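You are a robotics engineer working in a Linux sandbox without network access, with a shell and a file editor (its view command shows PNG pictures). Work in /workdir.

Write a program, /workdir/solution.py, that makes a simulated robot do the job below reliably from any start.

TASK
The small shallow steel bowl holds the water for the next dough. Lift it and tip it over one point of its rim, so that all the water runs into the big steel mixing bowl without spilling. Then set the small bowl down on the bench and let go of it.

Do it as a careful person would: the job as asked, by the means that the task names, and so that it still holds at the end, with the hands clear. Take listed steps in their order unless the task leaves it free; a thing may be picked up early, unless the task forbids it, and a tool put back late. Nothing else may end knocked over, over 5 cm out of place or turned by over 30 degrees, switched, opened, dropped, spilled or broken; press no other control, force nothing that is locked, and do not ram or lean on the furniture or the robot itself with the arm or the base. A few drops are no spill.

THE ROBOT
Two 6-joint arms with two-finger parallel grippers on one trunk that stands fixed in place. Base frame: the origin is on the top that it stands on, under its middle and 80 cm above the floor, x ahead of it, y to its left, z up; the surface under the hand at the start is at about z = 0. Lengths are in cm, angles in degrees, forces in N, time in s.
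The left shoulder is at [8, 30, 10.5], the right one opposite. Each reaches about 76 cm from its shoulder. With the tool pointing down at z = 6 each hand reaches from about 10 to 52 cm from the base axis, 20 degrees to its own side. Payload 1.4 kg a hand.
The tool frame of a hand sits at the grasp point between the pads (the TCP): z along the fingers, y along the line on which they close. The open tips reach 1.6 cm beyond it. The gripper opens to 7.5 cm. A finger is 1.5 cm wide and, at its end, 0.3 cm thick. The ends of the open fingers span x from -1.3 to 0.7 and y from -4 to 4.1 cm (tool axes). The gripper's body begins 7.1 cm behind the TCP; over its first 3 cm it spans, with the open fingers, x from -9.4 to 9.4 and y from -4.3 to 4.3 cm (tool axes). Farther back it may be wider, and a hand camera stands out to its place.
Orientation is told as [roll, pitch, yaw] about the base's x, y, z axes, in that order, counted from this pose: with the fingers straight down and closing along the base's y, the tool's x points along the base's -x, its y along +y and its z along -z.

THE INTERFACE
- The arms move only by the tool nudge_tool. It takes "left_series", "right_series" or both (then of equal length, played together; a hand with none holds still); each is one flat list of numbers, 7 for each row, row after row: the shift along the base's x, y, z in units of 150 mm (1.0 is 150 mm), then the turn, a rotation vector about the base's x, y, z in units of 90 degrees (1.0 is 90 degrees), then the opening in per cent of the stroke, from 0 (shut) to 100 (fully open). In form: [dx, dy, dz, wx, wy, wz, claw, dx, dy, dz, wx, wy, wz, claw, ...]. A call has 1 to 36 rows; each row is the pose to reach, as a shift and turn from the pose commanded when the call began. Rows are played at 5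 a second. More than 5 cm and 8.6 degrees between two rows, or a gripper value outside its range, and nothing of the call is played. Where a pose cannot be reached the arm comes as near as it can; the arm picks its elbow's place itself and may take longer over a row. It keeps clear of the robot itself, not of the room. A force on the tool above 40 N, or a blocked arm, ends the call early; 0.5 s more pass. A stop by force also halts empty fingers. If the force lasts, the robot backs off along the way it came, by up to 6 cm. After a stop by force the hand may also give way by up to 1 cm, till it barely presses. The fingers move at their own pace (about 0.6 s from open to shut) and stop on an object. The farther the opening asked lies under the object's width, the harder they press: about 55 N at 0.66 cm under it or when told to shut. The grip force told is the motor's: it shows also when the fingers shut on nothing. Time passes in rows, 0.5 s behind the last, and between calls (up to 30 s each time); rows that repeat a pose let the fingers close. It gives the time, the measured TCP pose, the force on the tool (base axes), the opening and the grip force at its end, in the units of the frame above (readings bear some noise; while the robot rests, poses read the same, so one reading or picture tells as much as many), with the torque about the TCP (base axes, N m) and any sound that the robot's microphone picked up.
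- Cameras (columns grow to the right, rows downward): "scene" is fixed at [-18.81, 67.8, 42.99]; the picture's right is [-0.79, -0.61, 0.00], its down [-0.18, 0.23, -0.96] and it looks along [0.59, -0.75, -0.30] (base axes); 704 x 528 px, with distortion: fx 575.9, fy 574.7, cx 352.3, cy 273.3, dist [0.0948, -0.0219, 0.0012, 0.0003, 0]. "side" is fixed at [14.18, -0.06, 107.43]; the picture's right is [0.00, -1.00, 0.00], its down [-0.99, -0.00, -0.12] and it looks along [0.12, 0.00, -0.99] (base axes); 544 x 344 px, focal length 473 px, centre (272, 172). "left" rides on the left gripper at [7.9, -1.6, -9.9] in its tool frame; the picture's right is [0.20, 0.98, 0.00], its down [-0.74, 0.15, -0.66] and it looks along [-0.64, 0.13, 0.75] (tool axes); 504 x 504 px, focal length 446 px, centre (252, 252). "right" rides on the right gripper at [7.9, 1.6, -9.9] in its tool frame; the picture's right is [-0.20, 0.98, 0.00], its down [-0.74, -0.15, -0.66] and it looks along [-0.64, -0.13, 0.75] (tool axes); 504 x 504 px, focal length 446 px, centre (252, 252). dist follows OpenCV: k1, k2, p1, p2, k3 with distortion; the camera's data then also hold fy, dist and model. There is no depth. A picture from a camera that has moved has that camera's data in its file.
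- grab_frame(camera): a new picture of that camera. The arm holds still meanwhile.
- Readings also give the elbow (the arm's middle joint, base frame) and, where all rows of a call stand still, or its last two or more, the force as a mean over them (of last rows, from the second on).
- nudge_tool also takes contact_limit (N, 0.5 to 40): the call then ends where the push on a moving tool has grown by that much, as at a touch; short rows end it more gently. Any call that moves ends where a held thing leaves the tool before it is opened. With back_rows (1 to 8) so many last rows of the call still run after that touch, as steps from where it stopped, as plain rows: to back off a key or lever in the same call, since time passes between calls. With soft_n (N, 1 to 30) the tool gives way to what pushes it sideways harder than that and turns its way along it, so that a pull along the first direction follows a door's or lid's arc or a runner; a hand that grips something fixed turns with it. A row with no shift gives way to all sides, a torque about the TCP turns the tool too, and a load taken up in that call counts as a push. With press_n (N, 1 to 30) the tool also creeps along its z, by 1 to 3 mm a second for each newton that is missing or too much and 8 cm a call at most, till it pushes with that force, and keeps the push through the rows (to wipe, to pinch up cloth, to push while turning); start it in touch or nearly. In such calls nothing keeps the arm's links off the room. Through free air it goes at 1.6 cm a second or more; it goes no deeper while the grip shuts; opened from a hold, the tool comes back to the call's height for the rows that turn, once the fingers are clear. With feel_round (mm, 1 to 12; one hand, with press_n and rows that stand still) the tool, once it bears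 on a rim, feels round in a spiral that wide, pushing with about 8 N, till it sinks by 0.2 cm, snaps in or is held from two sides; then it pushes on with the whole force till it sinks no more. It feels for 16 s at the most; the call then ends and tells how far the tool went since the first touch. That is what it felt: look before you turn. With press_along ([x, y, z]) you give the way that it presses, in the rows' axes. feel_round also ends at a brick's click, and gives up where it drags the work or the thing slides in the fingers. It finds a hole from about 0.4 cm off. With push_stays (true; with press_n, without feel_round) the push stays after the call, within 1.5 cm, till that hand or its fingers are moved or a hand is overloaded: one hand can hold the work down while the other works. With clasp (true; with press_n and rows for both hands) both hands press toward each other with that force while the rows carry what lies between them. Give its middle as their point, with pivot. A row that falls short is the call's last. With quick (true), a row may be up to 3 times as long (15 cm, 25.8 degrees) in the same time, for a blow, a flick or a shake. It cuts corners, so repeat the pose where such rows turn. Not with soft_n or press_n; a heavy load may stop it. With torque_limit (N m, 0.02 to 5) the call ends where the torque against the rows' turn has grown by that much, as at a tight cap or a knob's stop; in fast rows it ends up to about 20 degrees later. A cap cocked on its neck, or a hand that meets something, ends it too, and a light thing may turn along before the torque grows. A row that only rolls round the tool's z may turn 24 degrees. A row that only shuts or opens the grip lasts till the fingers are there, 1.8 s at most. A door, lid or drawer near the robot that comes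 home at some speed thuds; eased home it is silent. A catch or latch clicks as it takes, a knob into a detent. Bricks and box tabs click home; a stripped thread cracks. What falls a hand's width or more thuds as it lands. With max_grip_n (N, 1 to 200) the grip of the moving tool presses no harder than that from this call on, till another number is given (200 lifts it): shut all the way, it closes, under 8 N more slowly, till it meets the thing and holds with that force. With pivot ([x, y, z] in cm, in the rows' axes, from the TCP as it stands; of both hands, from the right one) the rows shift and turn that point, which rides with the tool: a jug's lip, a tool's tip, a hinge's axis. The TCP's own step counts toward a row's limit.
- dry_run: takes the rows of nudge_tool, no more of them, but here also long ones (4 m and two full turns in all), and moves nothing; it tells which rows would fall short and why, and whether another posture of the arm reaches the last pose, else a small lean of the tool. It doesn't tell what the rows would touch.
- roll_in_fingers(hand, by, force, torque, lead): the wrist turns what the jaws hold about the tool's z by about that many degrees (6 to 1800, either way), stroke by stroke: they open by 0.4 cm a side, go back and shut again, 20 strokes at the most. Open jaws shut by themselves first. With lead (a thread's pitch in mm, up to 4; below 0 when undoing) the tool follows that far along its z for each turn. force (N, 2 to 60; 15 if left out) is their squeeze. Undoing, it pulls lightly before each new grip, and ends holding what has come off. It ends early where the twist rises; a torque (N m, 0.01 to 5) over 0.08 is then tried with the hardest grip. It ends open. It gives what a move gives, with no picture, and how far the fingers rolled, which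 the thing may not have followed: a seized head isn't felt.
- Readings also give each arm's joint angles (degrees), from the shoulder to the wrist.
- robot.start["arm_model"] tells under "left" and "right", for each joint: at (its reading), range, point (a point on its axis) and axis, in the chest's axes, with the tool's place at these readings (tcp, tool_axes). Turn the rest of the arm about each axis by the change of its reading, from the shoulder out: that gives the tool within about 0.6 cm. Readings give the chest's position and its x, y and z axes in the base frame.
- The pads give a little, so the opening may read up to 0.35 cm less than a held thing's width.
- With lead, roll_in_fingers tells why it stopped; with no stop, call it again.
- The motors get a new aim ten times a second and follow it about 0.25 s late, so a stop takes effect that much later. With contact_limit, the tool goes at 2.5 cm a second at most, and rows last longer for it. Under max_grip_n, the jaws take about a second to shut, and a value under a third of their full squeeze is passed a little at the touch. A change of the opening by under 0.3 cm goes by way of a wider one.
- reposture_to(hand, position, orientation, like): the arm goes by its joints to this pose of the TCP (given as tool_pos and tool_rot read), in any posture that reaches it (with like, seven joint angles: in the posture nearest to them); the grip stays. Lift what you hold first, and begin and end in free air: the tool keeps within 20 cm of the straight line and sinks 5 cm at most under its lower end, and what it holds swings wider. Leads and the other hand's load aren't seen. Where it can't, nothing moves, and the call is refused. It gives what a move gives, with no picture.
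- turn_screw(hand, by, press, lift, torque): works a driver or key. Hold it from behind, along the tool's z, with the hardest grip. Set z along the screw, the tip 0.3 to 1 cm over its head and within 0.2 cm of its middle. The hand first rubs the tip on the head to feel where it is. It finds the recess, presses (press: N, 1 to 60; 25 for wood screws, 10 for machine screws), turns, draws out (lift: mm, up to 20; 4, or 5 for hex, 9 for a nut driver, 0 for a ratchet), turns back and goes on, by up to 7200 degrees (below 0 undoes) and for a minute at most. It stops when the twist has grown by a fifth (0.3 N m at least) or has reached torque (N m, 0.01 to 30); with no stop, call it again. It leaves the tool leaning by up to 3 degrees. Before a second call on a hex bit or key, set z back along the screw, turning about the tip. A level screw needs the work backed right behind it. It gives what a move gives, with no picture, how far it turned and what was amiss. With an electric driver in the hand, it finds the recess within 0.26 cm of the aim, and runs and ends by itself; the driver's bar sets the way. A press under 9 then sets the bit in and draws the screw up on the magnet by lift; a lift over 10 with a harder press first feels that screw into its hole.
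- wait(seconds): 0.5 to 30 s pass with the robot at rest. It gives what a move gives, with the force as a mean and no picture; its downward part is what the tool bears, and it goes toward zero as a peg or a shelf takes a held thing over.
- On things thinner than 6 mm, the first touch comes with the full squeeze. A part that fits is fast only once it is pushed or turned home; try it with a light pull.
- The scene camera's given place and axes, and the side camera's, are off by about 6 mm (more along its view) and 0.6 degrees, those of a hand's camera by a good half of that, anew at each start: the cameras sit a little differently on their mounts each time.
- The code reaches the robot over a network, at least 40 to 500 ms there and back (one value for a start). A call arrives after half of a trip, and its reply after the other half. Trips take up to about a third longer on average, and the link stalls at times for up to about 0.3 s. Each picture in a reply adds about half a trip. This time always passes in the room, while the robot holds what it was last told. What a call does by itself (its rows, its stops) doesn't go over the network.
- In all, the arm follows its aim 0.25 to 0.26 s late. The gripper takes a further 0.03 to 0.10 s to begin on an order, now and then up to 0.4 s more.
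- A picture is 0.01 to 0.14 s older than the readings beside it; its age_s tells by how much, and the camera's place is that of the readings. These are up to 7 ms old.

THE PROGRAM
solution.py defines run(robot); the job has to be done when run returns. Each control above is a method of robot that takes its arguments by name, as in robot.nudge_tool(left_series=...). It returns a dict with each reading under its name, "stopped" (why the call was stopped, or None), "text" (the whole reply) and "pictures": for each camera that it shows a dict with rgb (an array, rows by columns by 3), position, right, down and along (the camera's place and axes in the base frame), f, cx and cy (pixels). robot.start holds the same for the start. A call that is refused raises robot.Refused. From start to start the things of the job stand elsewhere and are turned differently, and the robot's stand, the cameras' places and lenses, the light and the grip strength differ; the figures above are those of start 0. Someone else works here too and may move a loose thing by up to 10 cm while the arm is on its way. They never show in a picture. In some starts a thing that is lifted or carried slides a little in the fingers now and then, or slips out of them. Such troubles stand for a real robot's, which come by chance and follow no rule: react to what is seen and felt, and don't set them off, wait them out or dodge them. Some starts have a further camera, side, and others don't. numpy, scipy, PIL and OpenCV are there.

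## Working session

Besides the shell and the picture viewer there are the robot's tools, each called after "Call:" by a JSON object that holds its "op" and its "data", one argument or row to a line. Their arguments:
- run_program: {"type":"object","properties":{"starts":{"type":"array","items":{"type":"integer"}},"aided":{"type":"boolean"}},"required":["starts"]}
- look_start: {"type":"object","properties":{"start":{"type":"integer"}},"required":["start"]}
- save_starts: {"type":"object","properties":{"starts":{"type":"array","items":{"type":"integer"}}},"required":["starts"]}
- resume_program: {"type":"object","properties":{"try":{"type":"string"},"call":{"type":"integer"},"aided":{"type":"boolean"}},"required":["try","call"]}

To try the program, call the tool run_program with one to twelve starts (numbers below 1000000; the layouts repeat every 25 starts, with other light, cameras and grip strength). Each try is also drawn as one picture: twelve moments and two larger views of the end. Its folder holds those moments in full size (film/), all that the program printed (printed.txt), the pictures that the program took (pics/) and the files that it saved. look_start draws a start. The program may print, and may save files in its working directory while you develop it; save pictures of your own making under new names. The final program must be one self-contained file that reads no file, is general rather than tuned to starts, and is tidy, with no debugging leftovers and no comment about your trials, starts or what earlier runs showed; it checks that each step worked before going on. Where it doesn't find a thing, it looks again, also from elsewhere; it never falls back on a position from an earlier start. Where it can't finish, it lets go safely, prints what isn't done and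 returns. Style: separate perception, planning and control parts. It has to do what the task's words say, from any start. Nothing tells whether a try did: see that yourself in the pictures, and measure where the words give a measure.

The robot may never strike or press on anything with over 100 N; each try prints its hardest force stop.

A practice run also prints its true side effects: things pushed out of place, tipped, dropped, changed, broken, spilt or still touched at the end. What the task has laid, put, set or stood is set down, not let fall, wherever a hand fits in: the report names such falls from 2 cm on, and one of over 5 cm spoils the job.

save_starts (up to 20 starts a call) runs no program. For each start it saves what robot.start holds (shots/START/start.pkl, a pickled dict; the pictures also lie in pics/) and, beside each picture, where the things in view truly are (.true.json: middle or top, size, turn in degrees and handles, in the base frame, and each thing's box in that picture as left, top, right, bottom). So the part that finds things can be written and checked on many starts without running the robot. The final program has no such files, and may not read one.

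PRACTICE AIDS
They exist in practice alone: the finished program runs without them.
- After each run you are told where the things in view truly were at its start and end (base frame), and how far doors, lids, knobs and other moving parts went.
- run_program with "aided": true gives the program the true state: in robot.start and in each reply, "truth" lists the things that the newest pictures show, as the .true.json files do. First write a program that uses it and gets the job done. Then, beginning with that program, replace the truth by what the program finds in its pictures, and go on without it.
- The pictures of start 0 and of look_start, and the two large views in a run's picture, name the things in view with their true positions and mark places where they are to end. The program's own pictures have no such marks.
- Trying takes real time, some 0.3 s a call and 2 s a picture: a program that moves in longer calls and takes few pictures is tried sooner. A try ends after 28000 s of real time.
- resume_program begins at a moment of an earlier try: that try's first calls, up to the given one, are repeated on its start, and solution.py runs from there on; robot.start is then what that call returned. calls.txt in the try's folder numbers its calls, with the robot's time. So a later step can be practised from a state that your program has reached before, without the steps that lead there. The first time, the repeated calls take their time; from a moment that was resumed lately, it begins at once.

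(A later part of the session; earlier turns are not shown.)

View /workdir/v/a.png

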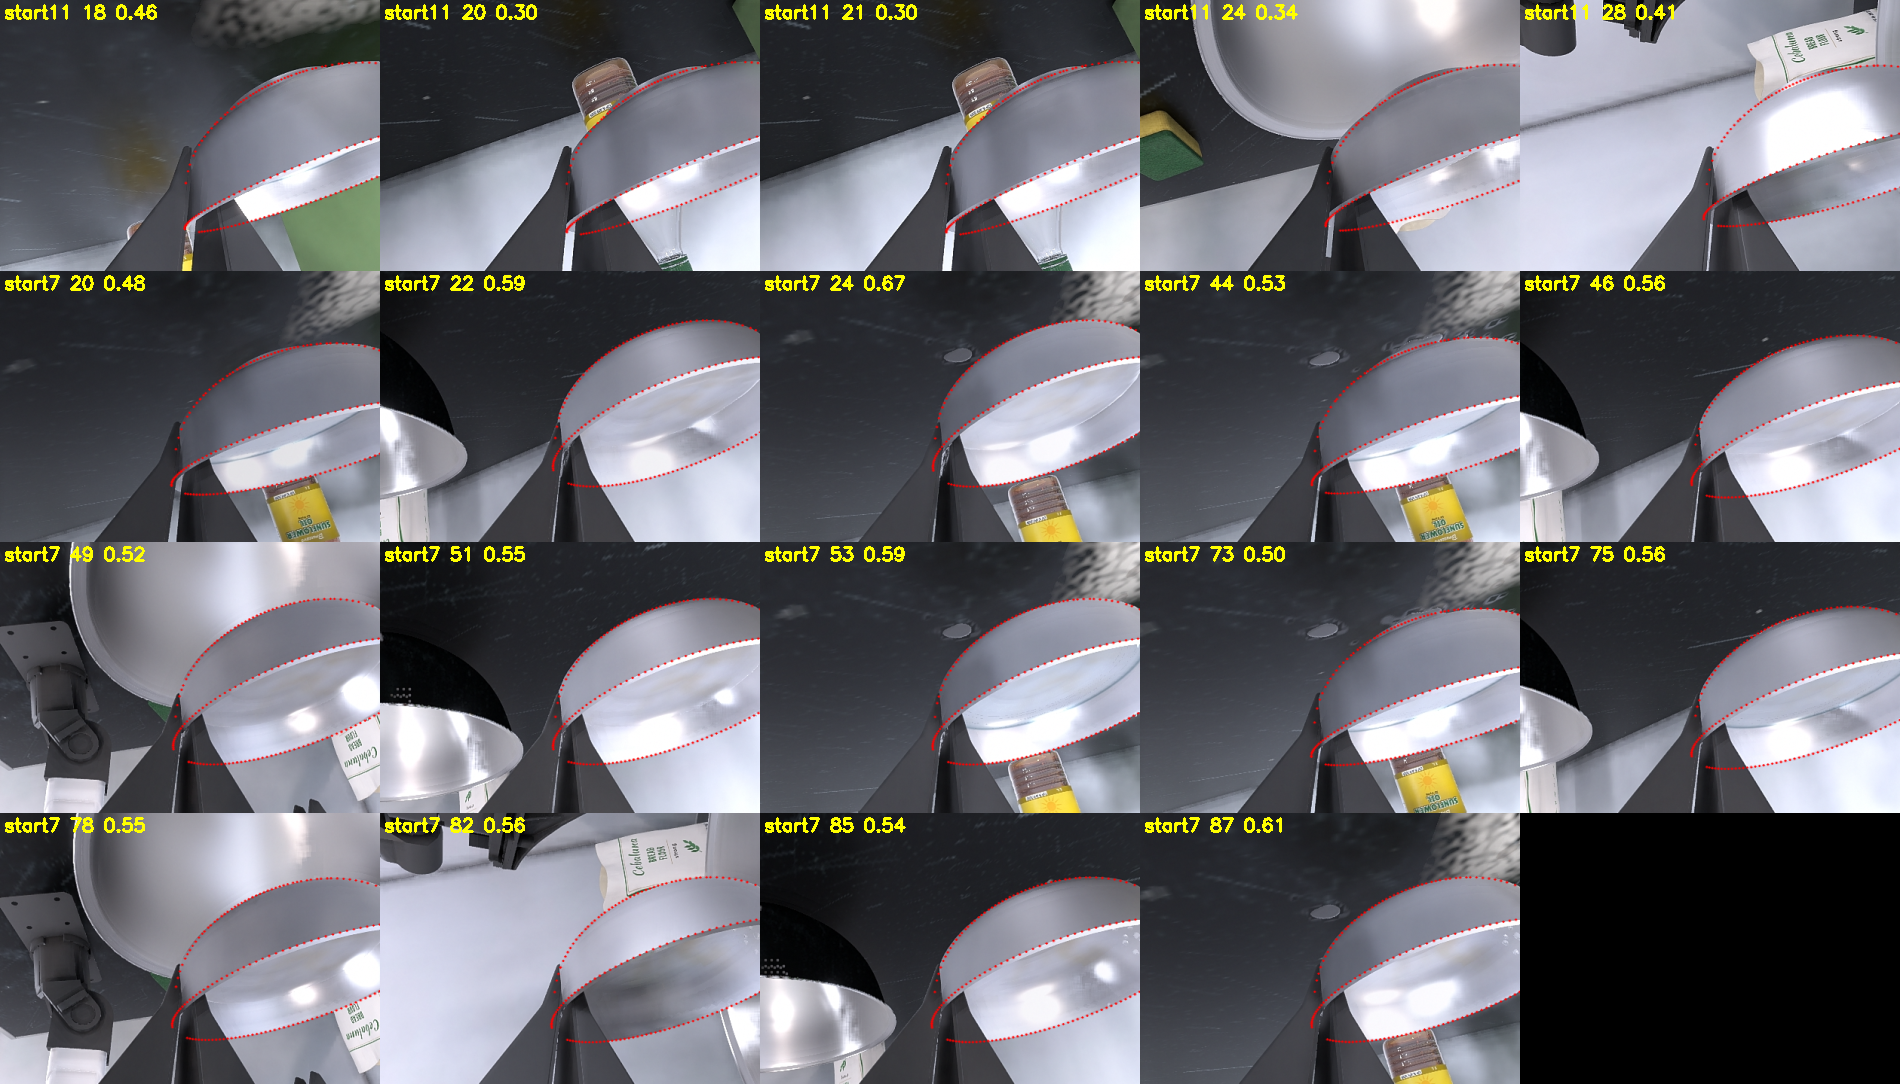

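```bash
cd /workdir; cat mk.sh; cat src/a_head.py src/c_plan.py
```

```text
#!/bin/bash
cd /workdir; cat src/a_head.py src/b_perc.py src/c_plan.py src/d_ctrl.py src/e_job.py > solution.py
if [ "$1" = dev ]; then cat src/z_dev.py >> solution.py; else sed -i -e '/^ *DBG(/d' -e '/^ *D = meant.inverse/d' solution.py; fi
if [ "$2" = noside ]; then echo "NO_SIDE = True" >> solution.py; fi
python3 -c "import ast;ast.parse(open('solution.py').read())"
"""Pour the water from the small steel bowl into the mixing bowl, then set the small bowl down.

The left hand pinches the small bowl's wall, carries it level over the mixing bowl, tips it about
one point of its rim and puts it back. Lengths are in cm and angles in degrees, in the base frame.
"""
from contextlib import suppress
from dataclasses import dataclass, replace
from itertools import product

import cv2
import numpy as np
from scipy.interpolate import BPoly
from scipy.ndimage import map_coordinates, maximum_filter
from scipy.spatial.transform import Rotation

# ------------------------------------------------------------------------------------------------
# Geometry
# ------------------------------------------------------------------------------------------------

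UP = np.array([0.0, 0.0, 1.0])
FLAT = np.array([1.0, 1.0, 0.0])
FINGERS_DOWN = np.diag([-1.0, 1.0, -1.0])


def unit(v):
    return v / np.linalg.norm(v, axis=-1, keepdims=True)


def turn(rotvec):
    return Rotation.from_rotvec(rotvec, degrees=True).as_matrix()


def rotvec_of(matrix):
    return Rotation.from_matrix(matrix).as_rotvec(degrees=True)


def turn_onto(a, b):
    """The shortest turn that takes the unit vector a to b."""
    axis = np.cross(a, b)
    sine = np.linalg.norm(axis)
    return turn(axis / max(sine, 1e-9) * np.degrees(np.arctan2(sine, a @ b)))


def angle_between(a, b):
    return np.degrees(np.arccos(np.clip(a @ b, -1, 1)))


def bearing(v):
    return np.degrees(np.arctan2(v[..., 1], v[..., 0]))


def flat_distance(a, b):
    return np.linalg.norm((a - b)[..., :2], axis=-1)


@dataclass(frozen=True)
class Pose:
    p: np.ndarray
    R: np.ndarray

    def __matmul__(self, other):
        return Pose(self.at(other.p), self.R @ other.R)

    def at(self, points):
        """Where points given in this frame lie."""
        return self.p + points @ self.R.T

    def inverse(self):
        return Pose(-self.R.T @ self.p, self.R.T)

    def shifted(self, by):
        return Pose(self.p + by, self.R)

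    def toward(self, other, share):
        return Pose(self.p + share * (other.p - self.p),
                    turn(share * rotvec_of(other.R @ self.R.T)) @ self.R)

    def gap_to(self, other):
        """The distance and the angle to another pose."""
        return np.linalg.norm(other.p - self.p), np.linalg.norm(rotvec_of(other.R @ self.R.T))


def tool_pose(reply, hand):
    angles = Rotation.from_euler("xyz", reply[hand + "_tool_rot"], degrees=True)
    return Pose(np.array(reply[hand + "_tool_pos"], float), angles.as_matrix() @ FINGERS_DOWN)


@dataclass(frozen=True)
class Shape:
    """A round bowl: the outer radius of its rim, and the rim's height over its foot."""
    name: str
    radius: float
    height: float


SMALL = Shape("small bowl", 5.5, 4.1)
BIG = Shape("mixing bowl", 13.0, 12.5)

# The small bowl's frame lies at its rim's centre, with z along its axis and x toward the fingers.
WALL = turn([0, 22.0, 0])  # the axes of its flared wall there: outward, along the rim, up the wall
PINCH = np.array([SMALL.radius - 0.2, 0, 0]) - 1.6 * WALL[:, 2]  # the middle of the pinched patch


# ------------------------------------------------------------------------------------------------
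# Planning: poses are built round the small bowl and rated by joint range and clearance
# ------------------------------------------------------------------------------------------------

PAD = np.array([0.0, 0.0, 0.6])  # the middle of the pads' pinching part, in the tool frame
HOVER = 4.5  # of the open hand over its gripping place
LOW = 3.0  # of the held bowl over its standing place
CARRY_HEIGHT = BIG.height + SMALL.height + 4.0  # of the small bowl's rim
POUR_HEIGHT = BIG.height + 2.0  # of the lip, once the bowl is steep
FULL_TILT = 100.0

# Balls that cover the hand (x, y, z in the tool frame, and radius): the camera, its stalk, the
# fingertips, the fingers' roots and the motors.
HAND_BALLS = np.array([
    (8.7, -1.6, -10.7, 2.0), (4.0, -0.8, -11.5, 1.0), (0.0, 0.0, -1.0, 2.0),
    (0.0, 4.0, -7.5, 1.5), (0.0, -4.0, -7.5, 1.5), (-8.0, 3.5, -7.5, 1.5), (-8.0, -3.5, -7.5, 1.5),
    (-4.4, 0.0, -11.0, 4.0), (-4.4, 0.0, -17.0, 3.5), (-9.0, 0.0, -20.0, 4.0)])
LINK_RADIUS = 4.0
MAST = (np.zeros(3), np.array([-5.0, 0.0, 40.0]))
DEGREES_PER_CM = 6.0  # a cm of clearance counts as much as this much spare joint range
AMPLE_ROOM = 22.0


class Kinematics:
    """One arm's joints, from the model that the robot gives. Works on many poses at once."""

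    def __init__(self, start, hand):
        model = start["arm_model"][hand]
        used = np.linalg.norm(model["axis"], axis=1) > 0.5
        chest = Pose(np.array(start["chest position"]), np.array(start["chest axes"]).T)
        self.axes = unit(np.array(model["axis"])[used]) @ chest.R.T
        self.points = np.array(model["point"])[used] @ chest.R.T + chest.p
        self.rest = np.array(model["at"])[used]
        self.low, self.high = np.array(model["range"])[used].T
        self.tool = tool_pose(start, hand)
        self.base = self.points[0] * FLAT

    def forward(self, joints):
        """The tool's positions and axes, and each joint's point and axis."""
        R, p = np.tile(np.eye(3), (len(joints), 1, 1)), np.zeros((len(joints), 3))
        points, axes = [], []
        for axis, point, angle in zip(self.axes, self.points, (joints - self.rest).T):
            points.append(R @ point + p)
            axes.append(R @ axis)
            R = R @ turn(np.outer(angle, axis))
            p = points[-1] - R @ point
        return R @ self.tool.p + p, R @ self.tool.R, np.stack(points, 1), np.stack(axes, 1)

    def solve(self, poses):
        """Joint angles for the poses, and the range left to the nearest stop (< 0: no reach)."""
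        goal_p, goal_R = np.array([x.p for x in poses]), np.array([x.R for x in poses])
        swing = bearing(goal_p - self.base) - bearing(self.tool.p - self.base)
        joints = np.tile(self.rest, (len(poses), 1))
        joints[:, 0] += swing * self.axes[0, 2]
        joints[:, 1:4] = 0.0, 110.0, 30.0
        for _ in range(25):
            p, R, points, axes = self.forward(joints)
            twist = np.radians(rotvec_of(goal_R @ R.transpose(0, 2, 1)))
            miss = np.hstack([goal_p - p, 20 * twist])
            slopes = np.concatenate([np.cross(axes, p[:, None] - points), 20 * axes], axis=2)
            step = np.degrees(np.linalg.solve(slopes @ slopes.transpose(0, 2, 1) + np.eye(6),
                                              slopes @ miss[..., None])[..., 0])
            step /= np.maximum(1, np.abs(step).max(axis=1, keepdims=True) / 25)
            joints = np.clip(joints + step, self.low, self.high)
        spare = np.minimum(joints - self.low, self.high - joints).min(axis=1)
        miss = np.linalg.norm(miss, axis=1)
        return joints, np.where(miss < 0.1, spare, -5 - miss)


def segment_distance(points, a, b):
    share = np.clip(((points - a) * (b - a)).sum(-1) / ((b - a) ** 2).sum(-1), 0, 1)
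    return np.linalg.norm(points - a - share[..., None] * (b - a), axis=-1)


def big_bowl_distance(points, big):
    outside = flat_distance(points, big) - BIG.radius
    return np.hypot(np.maximum(outside, 0), np.maximum(points[..., 2] - BIG.height, 0))


def level_frame(centre, heading):
    """The frame of a level small bowl: at its rim's centre, with x toward the fingers."""
    return Pose(np.asarray(centre, float), turn(heading * UP))


@dataclass(frozen=True)
class Grip:
    """A pinch on the small bowl's wall, the wrist leaning along the rim toward its camera."""
    side: int  # 1 with the bowl on the hand's right, -1 on its left
    lean: float
    heading: float = 0.0

    def hold(self):
        """The tool in the bowl's frame."""
        axes = WALL @ turn(-90 * self.side * UP) @ FINGERS_DOWN @ turn([0, -self.lean, 0])
        return Pose(PINCH - axes @ PAD, axes)

    def grasp(self, centre, back=0.0):
        """The tool at the standing bowl's wall, or so far back up along the wall."""
        return level_frame(centre, self.heading) @ self.hold().shifted(back * WALL[:, 2])

    def lookout(self, centre):
        """A tool pose on the way to the grip, from which the hand's camera sees the whole bowl."""
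        upright = replace(self, lean=15.0).hold().shifted([-1.7, self.side, 7.8])
        return level_frame(centre, self.heading) @ upright


@dataclass(frozen=True)
class Pour:
    """Tipping about one point of the rim, the lip, while the bowl swivels to spare the wrist."""
    spot: np.ndarray
    heading: float
    swivel: float
    lip_side: float  # how far round the rim the lip lies from the point opposite the fingers

    def bowl(self, tilt):
        lip = self.spot + UP * np.interp(tilt, [0, 60], [CARRY_HEIGHT, POUR_HEIGHT])
        heading = self.heading + self.lip_side + self.swivel * tilt / FULL_TILT
        tipped = Pose(lip, turn(heading * UP) @ turn([0, -tilt, 0]))
        return tipped @ Pose(np.array([SMALL.radius, 0, 0]), turn(-self.lip_side * UP))


class Planner:
    """Each choice comes as a list of (rating, choice) within reach, the best first."""

    def __init__(self, kinematics):
        self.arm = kinematics

    def room(self, routes, big):
        """For each list of tool poses, its least spare joint range or clearance, in degrees."""
        joints, spare = self.arm.solve([pose for route in routes for pose in route])
        p, R, points, _ = self.arm.forward(joints)
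        hand = p[:, None] + HAND_BALLS[:, :3] @ R.transpose(0, 2, 1)
        shoulder, elbow, wrist = (points[:, i:i + 1] for i in (1, 2, 3))
        own = np.minimum(segment_distance(hand, shoulder, elbow) + 1.0,
                         segment_distance(hand, self.arm.base, shoulder))
        own = (own - HAND_BALLS[:, 3] - LINK_RADIUS).min(axis=1)
        balls = np.hstack([hand, elbow + np.linspace(0, 1, 5)[:, None] * (wrist - elbow)])
        others = np.minimum.reduce([big_bowl_distance(balls, big), balls[..., 2] + 2.0,
                                    segment_distance(balls, *MAST) - LINK_RADIUS])
        others = (others - np.r_[HAND_BALLS[:, 3], [LINK_RADIUS] * 5]).min(axis=1)
        room = np.minimum(spare, DEGREES_PER_CM * np.minimum(own, others))
        return room.reshape(len(routes), -1).min(axis=1)

    @staticmethod
    def ranked(choices, room, costs):
        ratings = np.minimum(room, AMPLE_ROOM + 0.2 * (room - AMPLE_ROOM)) - costs
        return [(ratings[i], choices[i]) for i in np.argsort(-ratings) if room[i] > 1.0]

    def swing(self, start, goal):
        """A path between two poses that bends round the arm's base, as a function of its share."""
        base = self.arm.base
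        angle = (bearing(goal.p - base) - bearing(start.p - base) + 180) % 360 - 180

        def about_base(degrees):
            R = turn(degrees * UP)
            return Pose(base - R @ base, R)

        unswung = about_base(-angle) @ goal
        return lambda share: about_base(share * angle) @ start.toward(unswung, share)

    def samples(self, start, goal, count=5):
        path = self.swing(start, goal)
        return [path(share) for share in np.linspace(0, 1, count + 1)[1:]]

    def raised(self, heading=0.0):
        """A pose high over the bench, with the hand's camera looking out at the room's wall."""
        R = turn(heading * UP)
        return Pose(self.arm.base + R @ [30.0, 0.0, 33.0], R @ turn([0, -60, 0]) @ FINGERS_DOWN)

    def search_places(self, shape):
        """Places that together cover the bench within the arm's reach."""
        headings = (0, -35, 30, -70) if shape is SMALL else (-55, -80, -30, 0)
        return [self.arm.base + 25.0 * (1 + shape.radius / 20) * turn(h * UP)[:, 0] for h in headings]

    def viewpoints(self, shape, place, mount):
        """Tool poses over the bowls' height from which the hand's camera looks down at a place."""
        target, away = place * FLAT + shape.height * UP, bearing(place - self.arm.base)
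        sight = unit(np.array([0.0, -0.15, 1.0]))  # passes in front of the fingertips
        poses, costs = [], []
        for heading, roll, pitch, distance in product(range(-90, 91, 15), range(-45, 46, 15),
                                                      (-10, 5, 20, 35), (28, 34, 40)):
            R = turn((away + heading) * UP) @ turn([0, -pitch, 0]) @ turn([roll, 0, 0])
            pose = Pose(target - R @ FINGERS_DOWN @ mount.at(distance * sight), R @ FINGERS_DOWN)
            if pose.p[2] > BIG.height + 5.0 and flat_distance(pose.p, self.arm.base) > 15.0:
                poses.append(pose)
                costs.append(max(pose.p[1] - self.arm.base[1], 0) + flat_distance(pose.p, target) / 2
                             + abs(distance - 26.0 - shape.radius))
        best = self.ranked(poses, self.room([[pose] for pose in poses], place), np.array(costs))[:30]
        routes = [self.samples(self.raised(), pose) for _, pose in best]
        return [x for x, room in zip(best, self.room(routes, place) if best else []) if room > 3.0]

    def grips(self, small, big):
        """Ways to take the small bowl that also allow the pour.

        Other things stand at the bench's margins, so the wrist had better stay between the arm's
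        base and the two bowls.
        """
        outward = np.cross(UP, unit((small - self.arm.base) * FLAT))
        outward *= -np.sign(outward @ (big - small))
        found = []
        for side in (1, -1):
            for lean, lean_cost in ((30.0, 0.0), (36.0, 3.0), (24.0, 3.0)):
                pours = self.pours(big, Grip(side, lean).hold())
                if not pours:
                    continue
                headings = bearing(self.arm.base - small) - side * np.arange(0, 160, 7.5)
                grips = [Grip(side, lean, heading) for heading in headings]
                grasps = [grip.grasp(small) for grip in grips]
                room = self.room([[x, x.shifted(1.5 * HOVER * UP)] for x in grasps], big)
                ways_in = [self.samples(self.raised(), grip.lookout(small)) for grip in grips]
                room = np.minimum(room, 2 * self.room(ways_in, big))
                wrists = np.array([x.at(HAND_BALLS[-2, :3]) for x in grasps])
                stray = np.maximum((wrists - small) @ outward - 8.0, 0)
                costs = lean_cost + 1.2 * stray + 0.5 * (AMPLE_ROOM - pours[0][0])
                found += self.ranked(grips, room, costs)
        return sorted(found, key=lambda item: -item[0])

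    def pours(self, big, hold):
        """Ways to pour, with the lip a little past the middle: water also drips from the foot."""
        side = np.sign(hold.R[0, 1])
        away = unit((big - self.arm.base) * FLAT)
        pours, costs = [], []
        for short in (0.0, 2.0, 4.0):
            for heading in bearing(away) + side * np.arange(75, 181, 15):
                for swivel in -side * np.array([30.0, 60.0, 90.0]):
                    for lip_side in -side * np.array([0.0, 20.0]):
                        outflow = -turn((heading + lip_side + swivel / 3) * UP)[:, 0]
                        spot = big * FLAT + 1.5 * outflow - short * away
                        pours.append(Pour(spot, heading, swivel, lip_side))
                        costs.append(2.5 * short + abs(swivel) / 60)
        tilts = (0, 20, 45, 72, FULL_TILT)
        room = self.room([[pour.bowl(tilt) @ hold for tilt in tilts] for pour in pours], big)
        return self.ranked(pours, room, np.array(costs))

    def stopovers(self, low, high, hold, big):
        """Places for the held bowl at carrying height, between its poses low and high."""
        base, side = self.arm.base, np.sign(hold.R[0, 1])
        stops, routes, costs = [], [], []
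        for reach in (22.0, 26.0, 30.0, 34.0):
            for shift in (-15.0, 0.0, 15.0):
                away = bearing(low.p - base) + shift
                centre = base + reach * turn(away * UP)[:, 0] + CARRY_HEIGHT * UP
                for heading in (90.0, 110.0, 130.0, 150.0):
                    stop = level_frame(centre, away + side * heading)
                    stops.append(stop)
                    routes.append(self.samples(low, stop) + self.samples(stop, high))
                    costs.append(0.5 * flat_distance(centre, low.p))
        room = self.room([[bowl @ hold for bowl in route] for route in routes], big)
        centres = np.array([[bowl.p for bowl in route[:5]] for route in routes])
        gaps = big_bowl_distance(centres - 2.0 * UP, big).min(axis=1) - SMALL.radius
        return self.ranked(stops, np.minimum(room, DEGREES_PER_CM * gaps), np.array(costs))

    def landings(self, home, hold, big):
        """Poses in which to stand the held bowl: where it stood, unless the mixing bowl is too near."""
        away = bearing(home.p - big)
        shifts = [np.zeros(3)] + [far * turn((away + aside) * UP)[:, 0]
                                  for far in (4.0, 8.0) for aside in (-45, 0, 45)]
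        spots, costs = [], []
        for shift, swivel in product(shifts, range(-60, 61, 15)):
            spots.append(Pose(home.p + shift, turn(swivel * UP) @ home.R))
            costs.append(3.0 * np.linalg.norm(shift) + abs(swivel) / 2)
        routes = [[spot.shifted(rise * UP) @ hold for rise in (0.0, 8.0)] for spot in spots]
        gaps = flat_distance(np.array([spot.p for spot in spots]), big) - BIG.radius - SMALL.radius
        return self.ranked(spots, np.minimum(self.room(routes, big), DEGREES_PER_CM * gaps), costs)
```

```bash
cd /workdir; cat src/d_ctrl.py src/e_job.py src/z_dev.py
```

```text
# ------------------------------------------------------------------------------------------------
# Control: smooth moves from rest to rest
# ------------------------------------------------------------------------------------------------

ROWS_PER_SECOND = 5
MOST_ROWS = 36
ROW_SHIFT, ROW_TURN = 4.0, 7.5  # the most that one row may move
RAMP = np.array([1.0, 3.0, 4.0, 3.0, 1.0])  # how a change of speed is spread over rows
NARROW = 40.0  # opening, per cent, with which one finger fits into the small bowl
EMPTY_GAP = 0.08  # shut fingers that read less hold nothing

# Openings, row by row. Shutting drags the bowl into line with the pads; a jerk would slop it over.
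SHUTTING = [*np.linspace(NARROW, 14, 11), *np.linspace(13, 0, 20), 0.0]


class Trouble(Exception):
    """A step did not work."""


class Hand:
    def __init__(self, robot, name, reading):
        self.robot, self.name = robot, name
        self.reading = reading
        self.opening = 100.0
        self.skew = np.eye(3)  # the tool's true axes in those that are read

    @property
    def read_pose(self):
        return tool_pose(self.reading, self.name)

    @property
    def pose(self):
        return self.read_pose @ Pose(np.zeros(3), self.skew)

    @property
    def gap(self):
        return self.reading[self.name + "_finger_gap"]

    @property
    def pinching(self):
        return self.opening == 0 and self.gap > EMPTY_GAP

    def true_up(self, rim):
        """Correct the hand's axes by a rim that is known to be level; gives that rim's centre."""
        now, R = self.pose, turn_onto(rim.axis, UP)
        self.skew = self.skew @ now.R.T @ R @ now.R
        return now.p + R @ (rim.centre - now.p)

    def rows(self, poses, openings=None):
        """Rows from the measured pose on, so that the joints' sag does not add up."""
        now = self.pose
        rows = [[*(x.p - now.p) / 15, *rotvec_of(x.R @ now.R.T) / 90, opening]
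                for x, opening in zip(poses, openings or [self.opening] * len(poses))]
        return {self.name + "_series": np.ravel(rows).tolist()}

    def reaches(self, poses):
        return "every row is in reach" in self.robot.dry_run(**self.rows(poses))["text"]

    def play(self, poses, openings=None, **limits):
        self.reading = self.robot.nudge_tool(**self.rows(poses, openings), **limits)
        if self.reading["stopped"]:
            raise Trouble(f"the {self.name} arm was stopped ({self.reading['stopped']})")

    def follow(self, path, speed, turn_rate, **limits):
        """Run along path(0..1) at these top rates (cm/s, degrees/s), easing in and out."""
        probes = [path(share) for share in np.linspace(0, 1, 21)]
        length, angle = 20 * np.max([a.gap_to(b) for a, b in zip(probes, probes[1:])], axis=0)
        most = MOST_ROWS + 1 - len(RAMP)
        if max(length / ROW_SHIFT, angle / ROW_TURN) > most:
            self.follow(lambda share: path(share / 2), speed, turn_rate, **limits)
            self.follow(lambda share: path(0.5 + share / 2), speed, turn_rate, **limits)
            return
        count = np.ceil(ROWS_PER_SECOND * max(length / speed, angle / turn_rate))
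        steps = np.convolve(np.ones(int(np.clip(count, 1, most))), RAMP)
        offset = probes[0].inverse() @ self.pose
        shares = np.cumsum(steps) / steps.sum()
        self.play([(path(s) @ offset).toward(path(s), s) for s in shares], **limits)
        distance, angle = self.pose.gap_to(probes[-1])
        if distance > 2.0 or angle > 6.0:
            raise Trouble(f"the {self.name} arm fell short by {distance:.1f} cm, {angle:.0f} deg")

    def move_to(self, goal, speed=10.0, **limits):
        start = self.pose
        self.follow(lambda share: start.toward(goal, share), speed, 25.0, **limits)

    def work_fingers(self, openings):
        self.opening = openings[-1]
        self.play([self.pose] * len(openings), openings)

    def wait(self, seconds):
        self.reading = self.robot.wait(seconds=seconds)



# ------------------------------------------------------------------------------------------------
# The job
# ------------------------------------------------------------------------------------------------

ATTEMPTS = 10
MOST_SLIDE = 0.8  # of the full bowl down the fingers; beyond it, it is put back and gripped anew
EMPTYING_TILT = 88.0
FULL_PACE, EMPTY_PACE = (13.0, 28.0), (18.0, 36.0)  # cm/s and degrees/s


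def first(ranked, what):
    if not ranked:
        raise Trouble(f"there is no way to {what} within reach")
    return ranked[0][1]


def anywhere(centre):
    return True


class Job:
    def __init__(self, robot):
        self.robot = robot
        self.hand = Hand(robot, "left", robot.start)
        self.eyes = Eyes(robot, self.hand)
        self.planner = Planner(Kinematics(robot.start, "left"))
        self.big = None  # the centre of the mixing bowl's rim
        self.home = None  # the centre of the small bowl's rim where it stands on the bench
        self.grip = None  # the grip in use, from the first look at the bowl till the hand is clear
        self.hold = None  # the tool in the held bowl's frame
        self.parked = self.poured = self.standing = False

    # Getting ready

    def swing_to(self, goal):
        self.hand.follow(self.planner.swing(self.hand.pose, goal), 15.0, 35.0)

    def raise_hand(self):
        if self.hand.pose.gap_to(self.planner.raised())[0] > 2.0:
            self.swing_to(self.planner.raised())

    def park_right_hand(self):
        """Take the idle hand up and back, away from the mixing bowl."""
        hand = Hand(self.robot, "right", self.robot.wait(seconds=0.5))
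        base = Kinematics(self.robot.start, "right").base
        hand.opening = NARROW
        tilted = turn([0, -25, 0]) @ FINGERS_DOWN
        swing = turn(bearing(hand.pose.p - base) * UP)
        hand.move_to(Pose(hand.pose.p * FLAT + 19.0 * UP - 2.0 * swing[:, 0], swing @ tilted))
        swing = turn(-10.0 * UP)
        hand.move_to(Pose(base + swing @ [28.0, 0.0, 21.0], swing @ tilted))
        self.parked = True

    def calibrate(self):
        self.hand.opening = 70.0
        for heading in (0.0, -25.0, -50.0, 20.0):
            self.swing_to(self.planner.raised(heading))
            self.eyes.calibrate()
            if self.eyes.mount:
                return
        raise Trouble("the hand's camera does not show the fingers clearly")

    def find(self, shape, tolerance, allowed):
        """A bowl's centre by the fixed cameras or, if they fall short, by the hand's camera."""
        self.raise_hand()
        hint, doubt = self.eyes.survey(shape, allowed)
        if doubt <= tolerance:
            return hint
        self.hand.opening = 100.0
        for place in ([] if hint is None else [hint]) + self.planner.search_places(shape):
            for _, viewpoint in self.planner.viewpoints(shape, place, self.eyes.mount)[:1]:
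                self.swing_to(viewpoint)
                rim = self.eyes.standing(shape, place, 18.0, allowed)
                centre = rim and self.hand.true_up(rim)
                self.raise_hand()
                if rim:
                    return centre
        if hint is None:
            raise Trouble(f"the {shape.name} is not to be seen standing on the bench")
        return hint

    def beside_big_bowl(self, centre):
        return flat_distance(centre, self.big) > BIG.radius + 2.0

    # Taking the small bowl

    def reach_for_bowl(self):
        """Bring the open fingers to either side of its wall, looking again at every step."""
        hand, eyes = self.hand, self.eyes
        self.big = self.find(BIG, 2.0, anywhere)
        small = self.find(SMALL, 3.0, self.beside_big_bowl) * FLAT + SMALL.height * UP
        grip = first(self.planner.grips(small, self.big), "take the small bowl")
        DBG(grip)
        hand.opening = NARROW
        self.swing_to(grip.lookout(small))
        rim = eyes.standing(SMALL, small, 5.0)
        if rim is None or flat_distance(rim.centre, small) > 4.0:
            raise Trouble("the small bowl is no longer where it was seen")
        self.grip, self.home = grip, hand.true_up(rim)
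        for back, speed in ((HOVER, 6.0), (0.0, 3.0), (0.0, 1.0), (0.0, 1.0)):
            hand.move_to(grip.grasp(self.home, back), speed)
            rim = eyes.still_there(self.home)
            if rim is None:
                raise Trouble("the small bowl is no longer where it was seen")
            self.home = hand.true_up(rim)
            distance, angle = hand.pose.gap_to(grip.grasp(self.home))
            DBG("off", grip.grasp(self.home).p - hand.pose.p, angle)
            if distance < 0.2 and angle < 2.5:
                break
        if distance > 0.6:
            raise Trouble("the fingers do not come to the small bowl's wall")

    @property
    def bowl(self):
        return self.hand.pose @ self.hold.inverse()

    def look_in_hand(self):
        """Check that the bowl is held, note how it lies now and tell how far it has slid down."""
        if not self.hand.pinching:
            raise Trouble("the small bowl is no longer in the fingers")
        meant = self.hand.pose @ self.grip.hold().inverse()
        bowl = self.eyes.held(meant) or self.eyes.held(meant)
        if bowl:
            self.hold = bowl.inverse() @ self.hand.pose
        return (self.hold.at(PAD) - PINCH) @ WALL[:, 2]

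    def carry(self, goal, pace):
        path = self.planner.swing(self.bowl, goal)
        self.hand.follow(lambda share: path(share) @ self.hold, *pace)

    def carry_full(self, goal, pace=FULL_PACE):
        self.carry(goal, pace)
        if self.look_in_hand() > MOST_SLIDE:
            raise Trouble("the small bowl has slid too far down the fingers")

    def lift(self):
        standing = level_frame(self.home, self.grip.heading)
        low = standing.shifted(LOW * UP)
        self.hold = standing.inverse() @ self.hand.pose
        pour = first(self.planner.pours(self.big, self.hold), "pour")
        stops = self.planner.stopovers(low, pour.bowl(0), self.hold, self.big)
        stop = first(stops, "carry the small bowl")
        self.hand.work_fingers(SHUTTING)
        if not self.hand.pinching:
            raise Trouble("the fingers missed the small bowl's wall")
        self.carry_full(low, (3.5, 10.0))
        self.carry_full(stop)

    # Pouring

    def big_bowl_has_moved(self):
        centre, doubt = self.eyes.survey(BIG, anywhere)
        if doubt > 2.0:
            centre, doubt = self.eyes.under_held(self.bowl, self.big), 3.0
        if centre is None:
            raise Trouble("the mixing bowl is no longer where it was seen")
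        moved = flat_distance(centre, self.big) > 1.0 + doubt
        if moved:
            self.big = centre
        return moved

    def choose_pour(self):
        tilts = np.linspace(0, FULL_TILT, 15)
        for _, pour in self.planner.pours(self.big, self.hold)[:12]:
            way = self.planner.samples(self.bowl, pour.bowl(0), 15) + [pour.bowl(t) for t in tilts]
            if self.hand.reaches([bowl @ self.hold for bowl in way]):
                DBG(pour)
                return pour
            DBG("not in reach", pour)
        raise Trouble("there is no way to pour within reach")

    def tip(self, pour, start, end, pace):
        self.hand.follow(lambda share: pour.bowl(start + share * (end - start)) @ self.hold, *pace)

    def pour(self):
        for _ in range(3):
            pour = self.choose_pour()
            self.carry_full(pour.bowl(0))
            if not self.big_bowl_has_moved():
                break
        else:
            raise Trouble("the mixing bowl does not stay in place")
        for start, tilt in ((0.0, FULL_TILT), (FULL_TILT, FULL_TILT + 8.0)):
            self.tip(pour, start, tilt, (6.0, 15.0))
            self.hand.wait(1.5)
            self.look_in_hand()
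            self.poured = angle_between(self.bowl.R[:, 2], UP) >= EMPTYING_TILT
            if self.poured:
                break
        self.tip(pour, tilt, 0.0, EMPTY_PACE)
        if not self.poured:
            raise Trouble("the small bowl did not tip far enough to empty")

    # Letting go

    def set_down(self):
        """Bring the held bowl level and clear of the mixing bowl, and stand it on the bench."""
        planner, pace = self.planner, EMPTY_PACE if self.poured else FULL_PACE
        home = level_frame(self.home, self.grip.heading)
        spot = first(planner.landings(home, self.hold, self.big), "set the small bowl down")
        self.home, self.grip = spot.p, replace(self.grip, heading=bearing(spot.R[:, 0]))
        low = spot.shifted(LOW * UP)
        if angle_between(self.bowl.R[:, 2], UP) > 15.0:
            level = turn_onto(self.bowl.R[:, 2], UP) @ self.bowl.R
            self.carry(Pose(self.bowl.p * FLAT + CARRY_HEIGHT * UP, level), FULL_PACE)
        if flat_distance(self.bowl.p, low.p) > 15.0:
            stops = planner.stopovers(low, self.bowl, self.hold, self.big)
            self.carry(first(stops, "carry the small bowl back"), pace)
            self.look_in_hand()
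        self.carry(low, pace)
        self.look_in_hand()
        self.carry(spot.shifted(-0.1 * UP), (2.5, 10.0))

    def withdraw(self):
        """Open the fingers and take them out of the bowl, up along its wall."""
        hand, grip = self.hand, self.grip
        if hand.gap < 2.0:
            hand.work_fingers(SHUTTING[::-2])
        if hand.gap < 2.0:
            raise Trouble("the fingers do not open")
        distance = hand.pose.gap_to(grip.grasp(self.home))[0]
        if distance < HOVER:
            out = level_frame(self.home, grip.heading).R @ WALL[:, 2]
            hand.move_to(hand.pose.shifted(HOVER * out), 3.5)
        if distance < 2 * HOVER:
            hand.move_to(grip.lookout(self.home))
        self.grip = None

    def let_go(self):
        if self.hand.pinching:
            self.set_down()
        if self.grip:
            self.withdraw()

    def let_go_here(self):
        """The last resort: lower the bowl where it is till it rests on something, and open."""
        hand = self.hand
        if hand.pinching:
            drop = self.bowl.p[2] - self.home[2]
            with suppress(Trouble):
                hand.move_to(hand.pose.shifted(-drop * UP), 2.5, contact_limit=8.0)
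        hand.work_fingers(SHUTTING[::-2])
        hand.move_to(hand.pose.shifted(2 * HOVER * UP), 3.5)

    def check_standing(self):
        if self.eyes.standing(SMALL, self.home, 5.0) is None:
            self.find(SMALL, 100.0, self.beside_big_bowl)
        self.standing = True

    def go_on(self):
        """Do what is left of the job."""
        self.let_go()
        if not self.parked:
            self.park_right_hand()
        if not self.eyes.mount:
            self.calibrate()
        if not self.poured:
            self.reach_for_bowl()
            self.lift()
            self.pour()
            self.let_go()
        self.check_standing()
        self.raise_hand()


def works(step, robot):
    try:
        step()
    except (Trouble, robot.Refused) as trouble:
        print(f"Trouble: {trouble}.")
        return False
    return True


def run(robot):
    job = Job(robot)
    if any(works(job.go_on, robot) for _ in range(ATTEMPTS)):
        print("Done: the water is poured and the small bowl stands on the bench.")
        return
    clear = works(job.let_go, robot) or works(job.let_go_here, robot)
    for done, step in ((job.poured, "pouring the water into the mixing bowl"),
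                       (job.standing, "seeing the emptied small bowl stand on the bench"),
                       (clear and works(job.raise_hand, robot), "taking the hand clear")):
        if not done:
            print(f"Not done: {step}.")




import pickle, traceback
np.set_printoptions(precision=2, suppress=True, linewidth=200)
def DBG(*a):
    print(' ', *[round(float(x), 2) if isinstance(x, (float, np.floating)) else (('rim %s %s %.2f' % (x.centre, x.axis, x.support)) if isinstance(x, Rim) else x) for x in a])
class _Spy:
    def __init__(s, r):
        s.r = r; s.start = r.start; s.Refused = r.Refused; s.log = []; s.last = r.start
        if NO_SIDE: s.start = dict(r.start, pictures={k: v for k, v in r.start['pictures'].items() if k != 'side'})
    def __getattr__(s, name):
        def call(**kw):
            o = getattr(s.r, name)(**kw)
            if 'left_tool_pos' in o: s.last = o
            s.log.append((name, kw, o, s.last))
            if name == 'grab_frame':
                t = [(t['name'][:5], t['centre'], t['tilt']) for t in o.get('truth', []) if 'bowl' in t['name']]
                print('      [%d pic %s]' % (len(s.log), kw['camera']), t or '')
            elif 'left_tool_pos' in o:
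                extra = [l for l in o['text'].split('\n') if not l.startswith(('left_', 'right_', 'chest', 'time', 'left joints', 'right joints'))]
                print('      [%d t%.0f]' % (len(s.log), o['time']), o['left_tool_pos'], 'gap', o['left_finger_gap'], 'F', o['left_ft_force'], o['stopped'] or '', extra or '')
            return o
        return call
_run = run
def run(robot):
    spy = _Spy(robot)
    try: _run(spy)
    except Exception: print(traceback.format_exc())
    for c in ('side', 'scene'): spy.grab_frame(camera=c)
    pickle.dump(spy.log, open('log.pkl', 'wb'))
NO_SIDE = False
```

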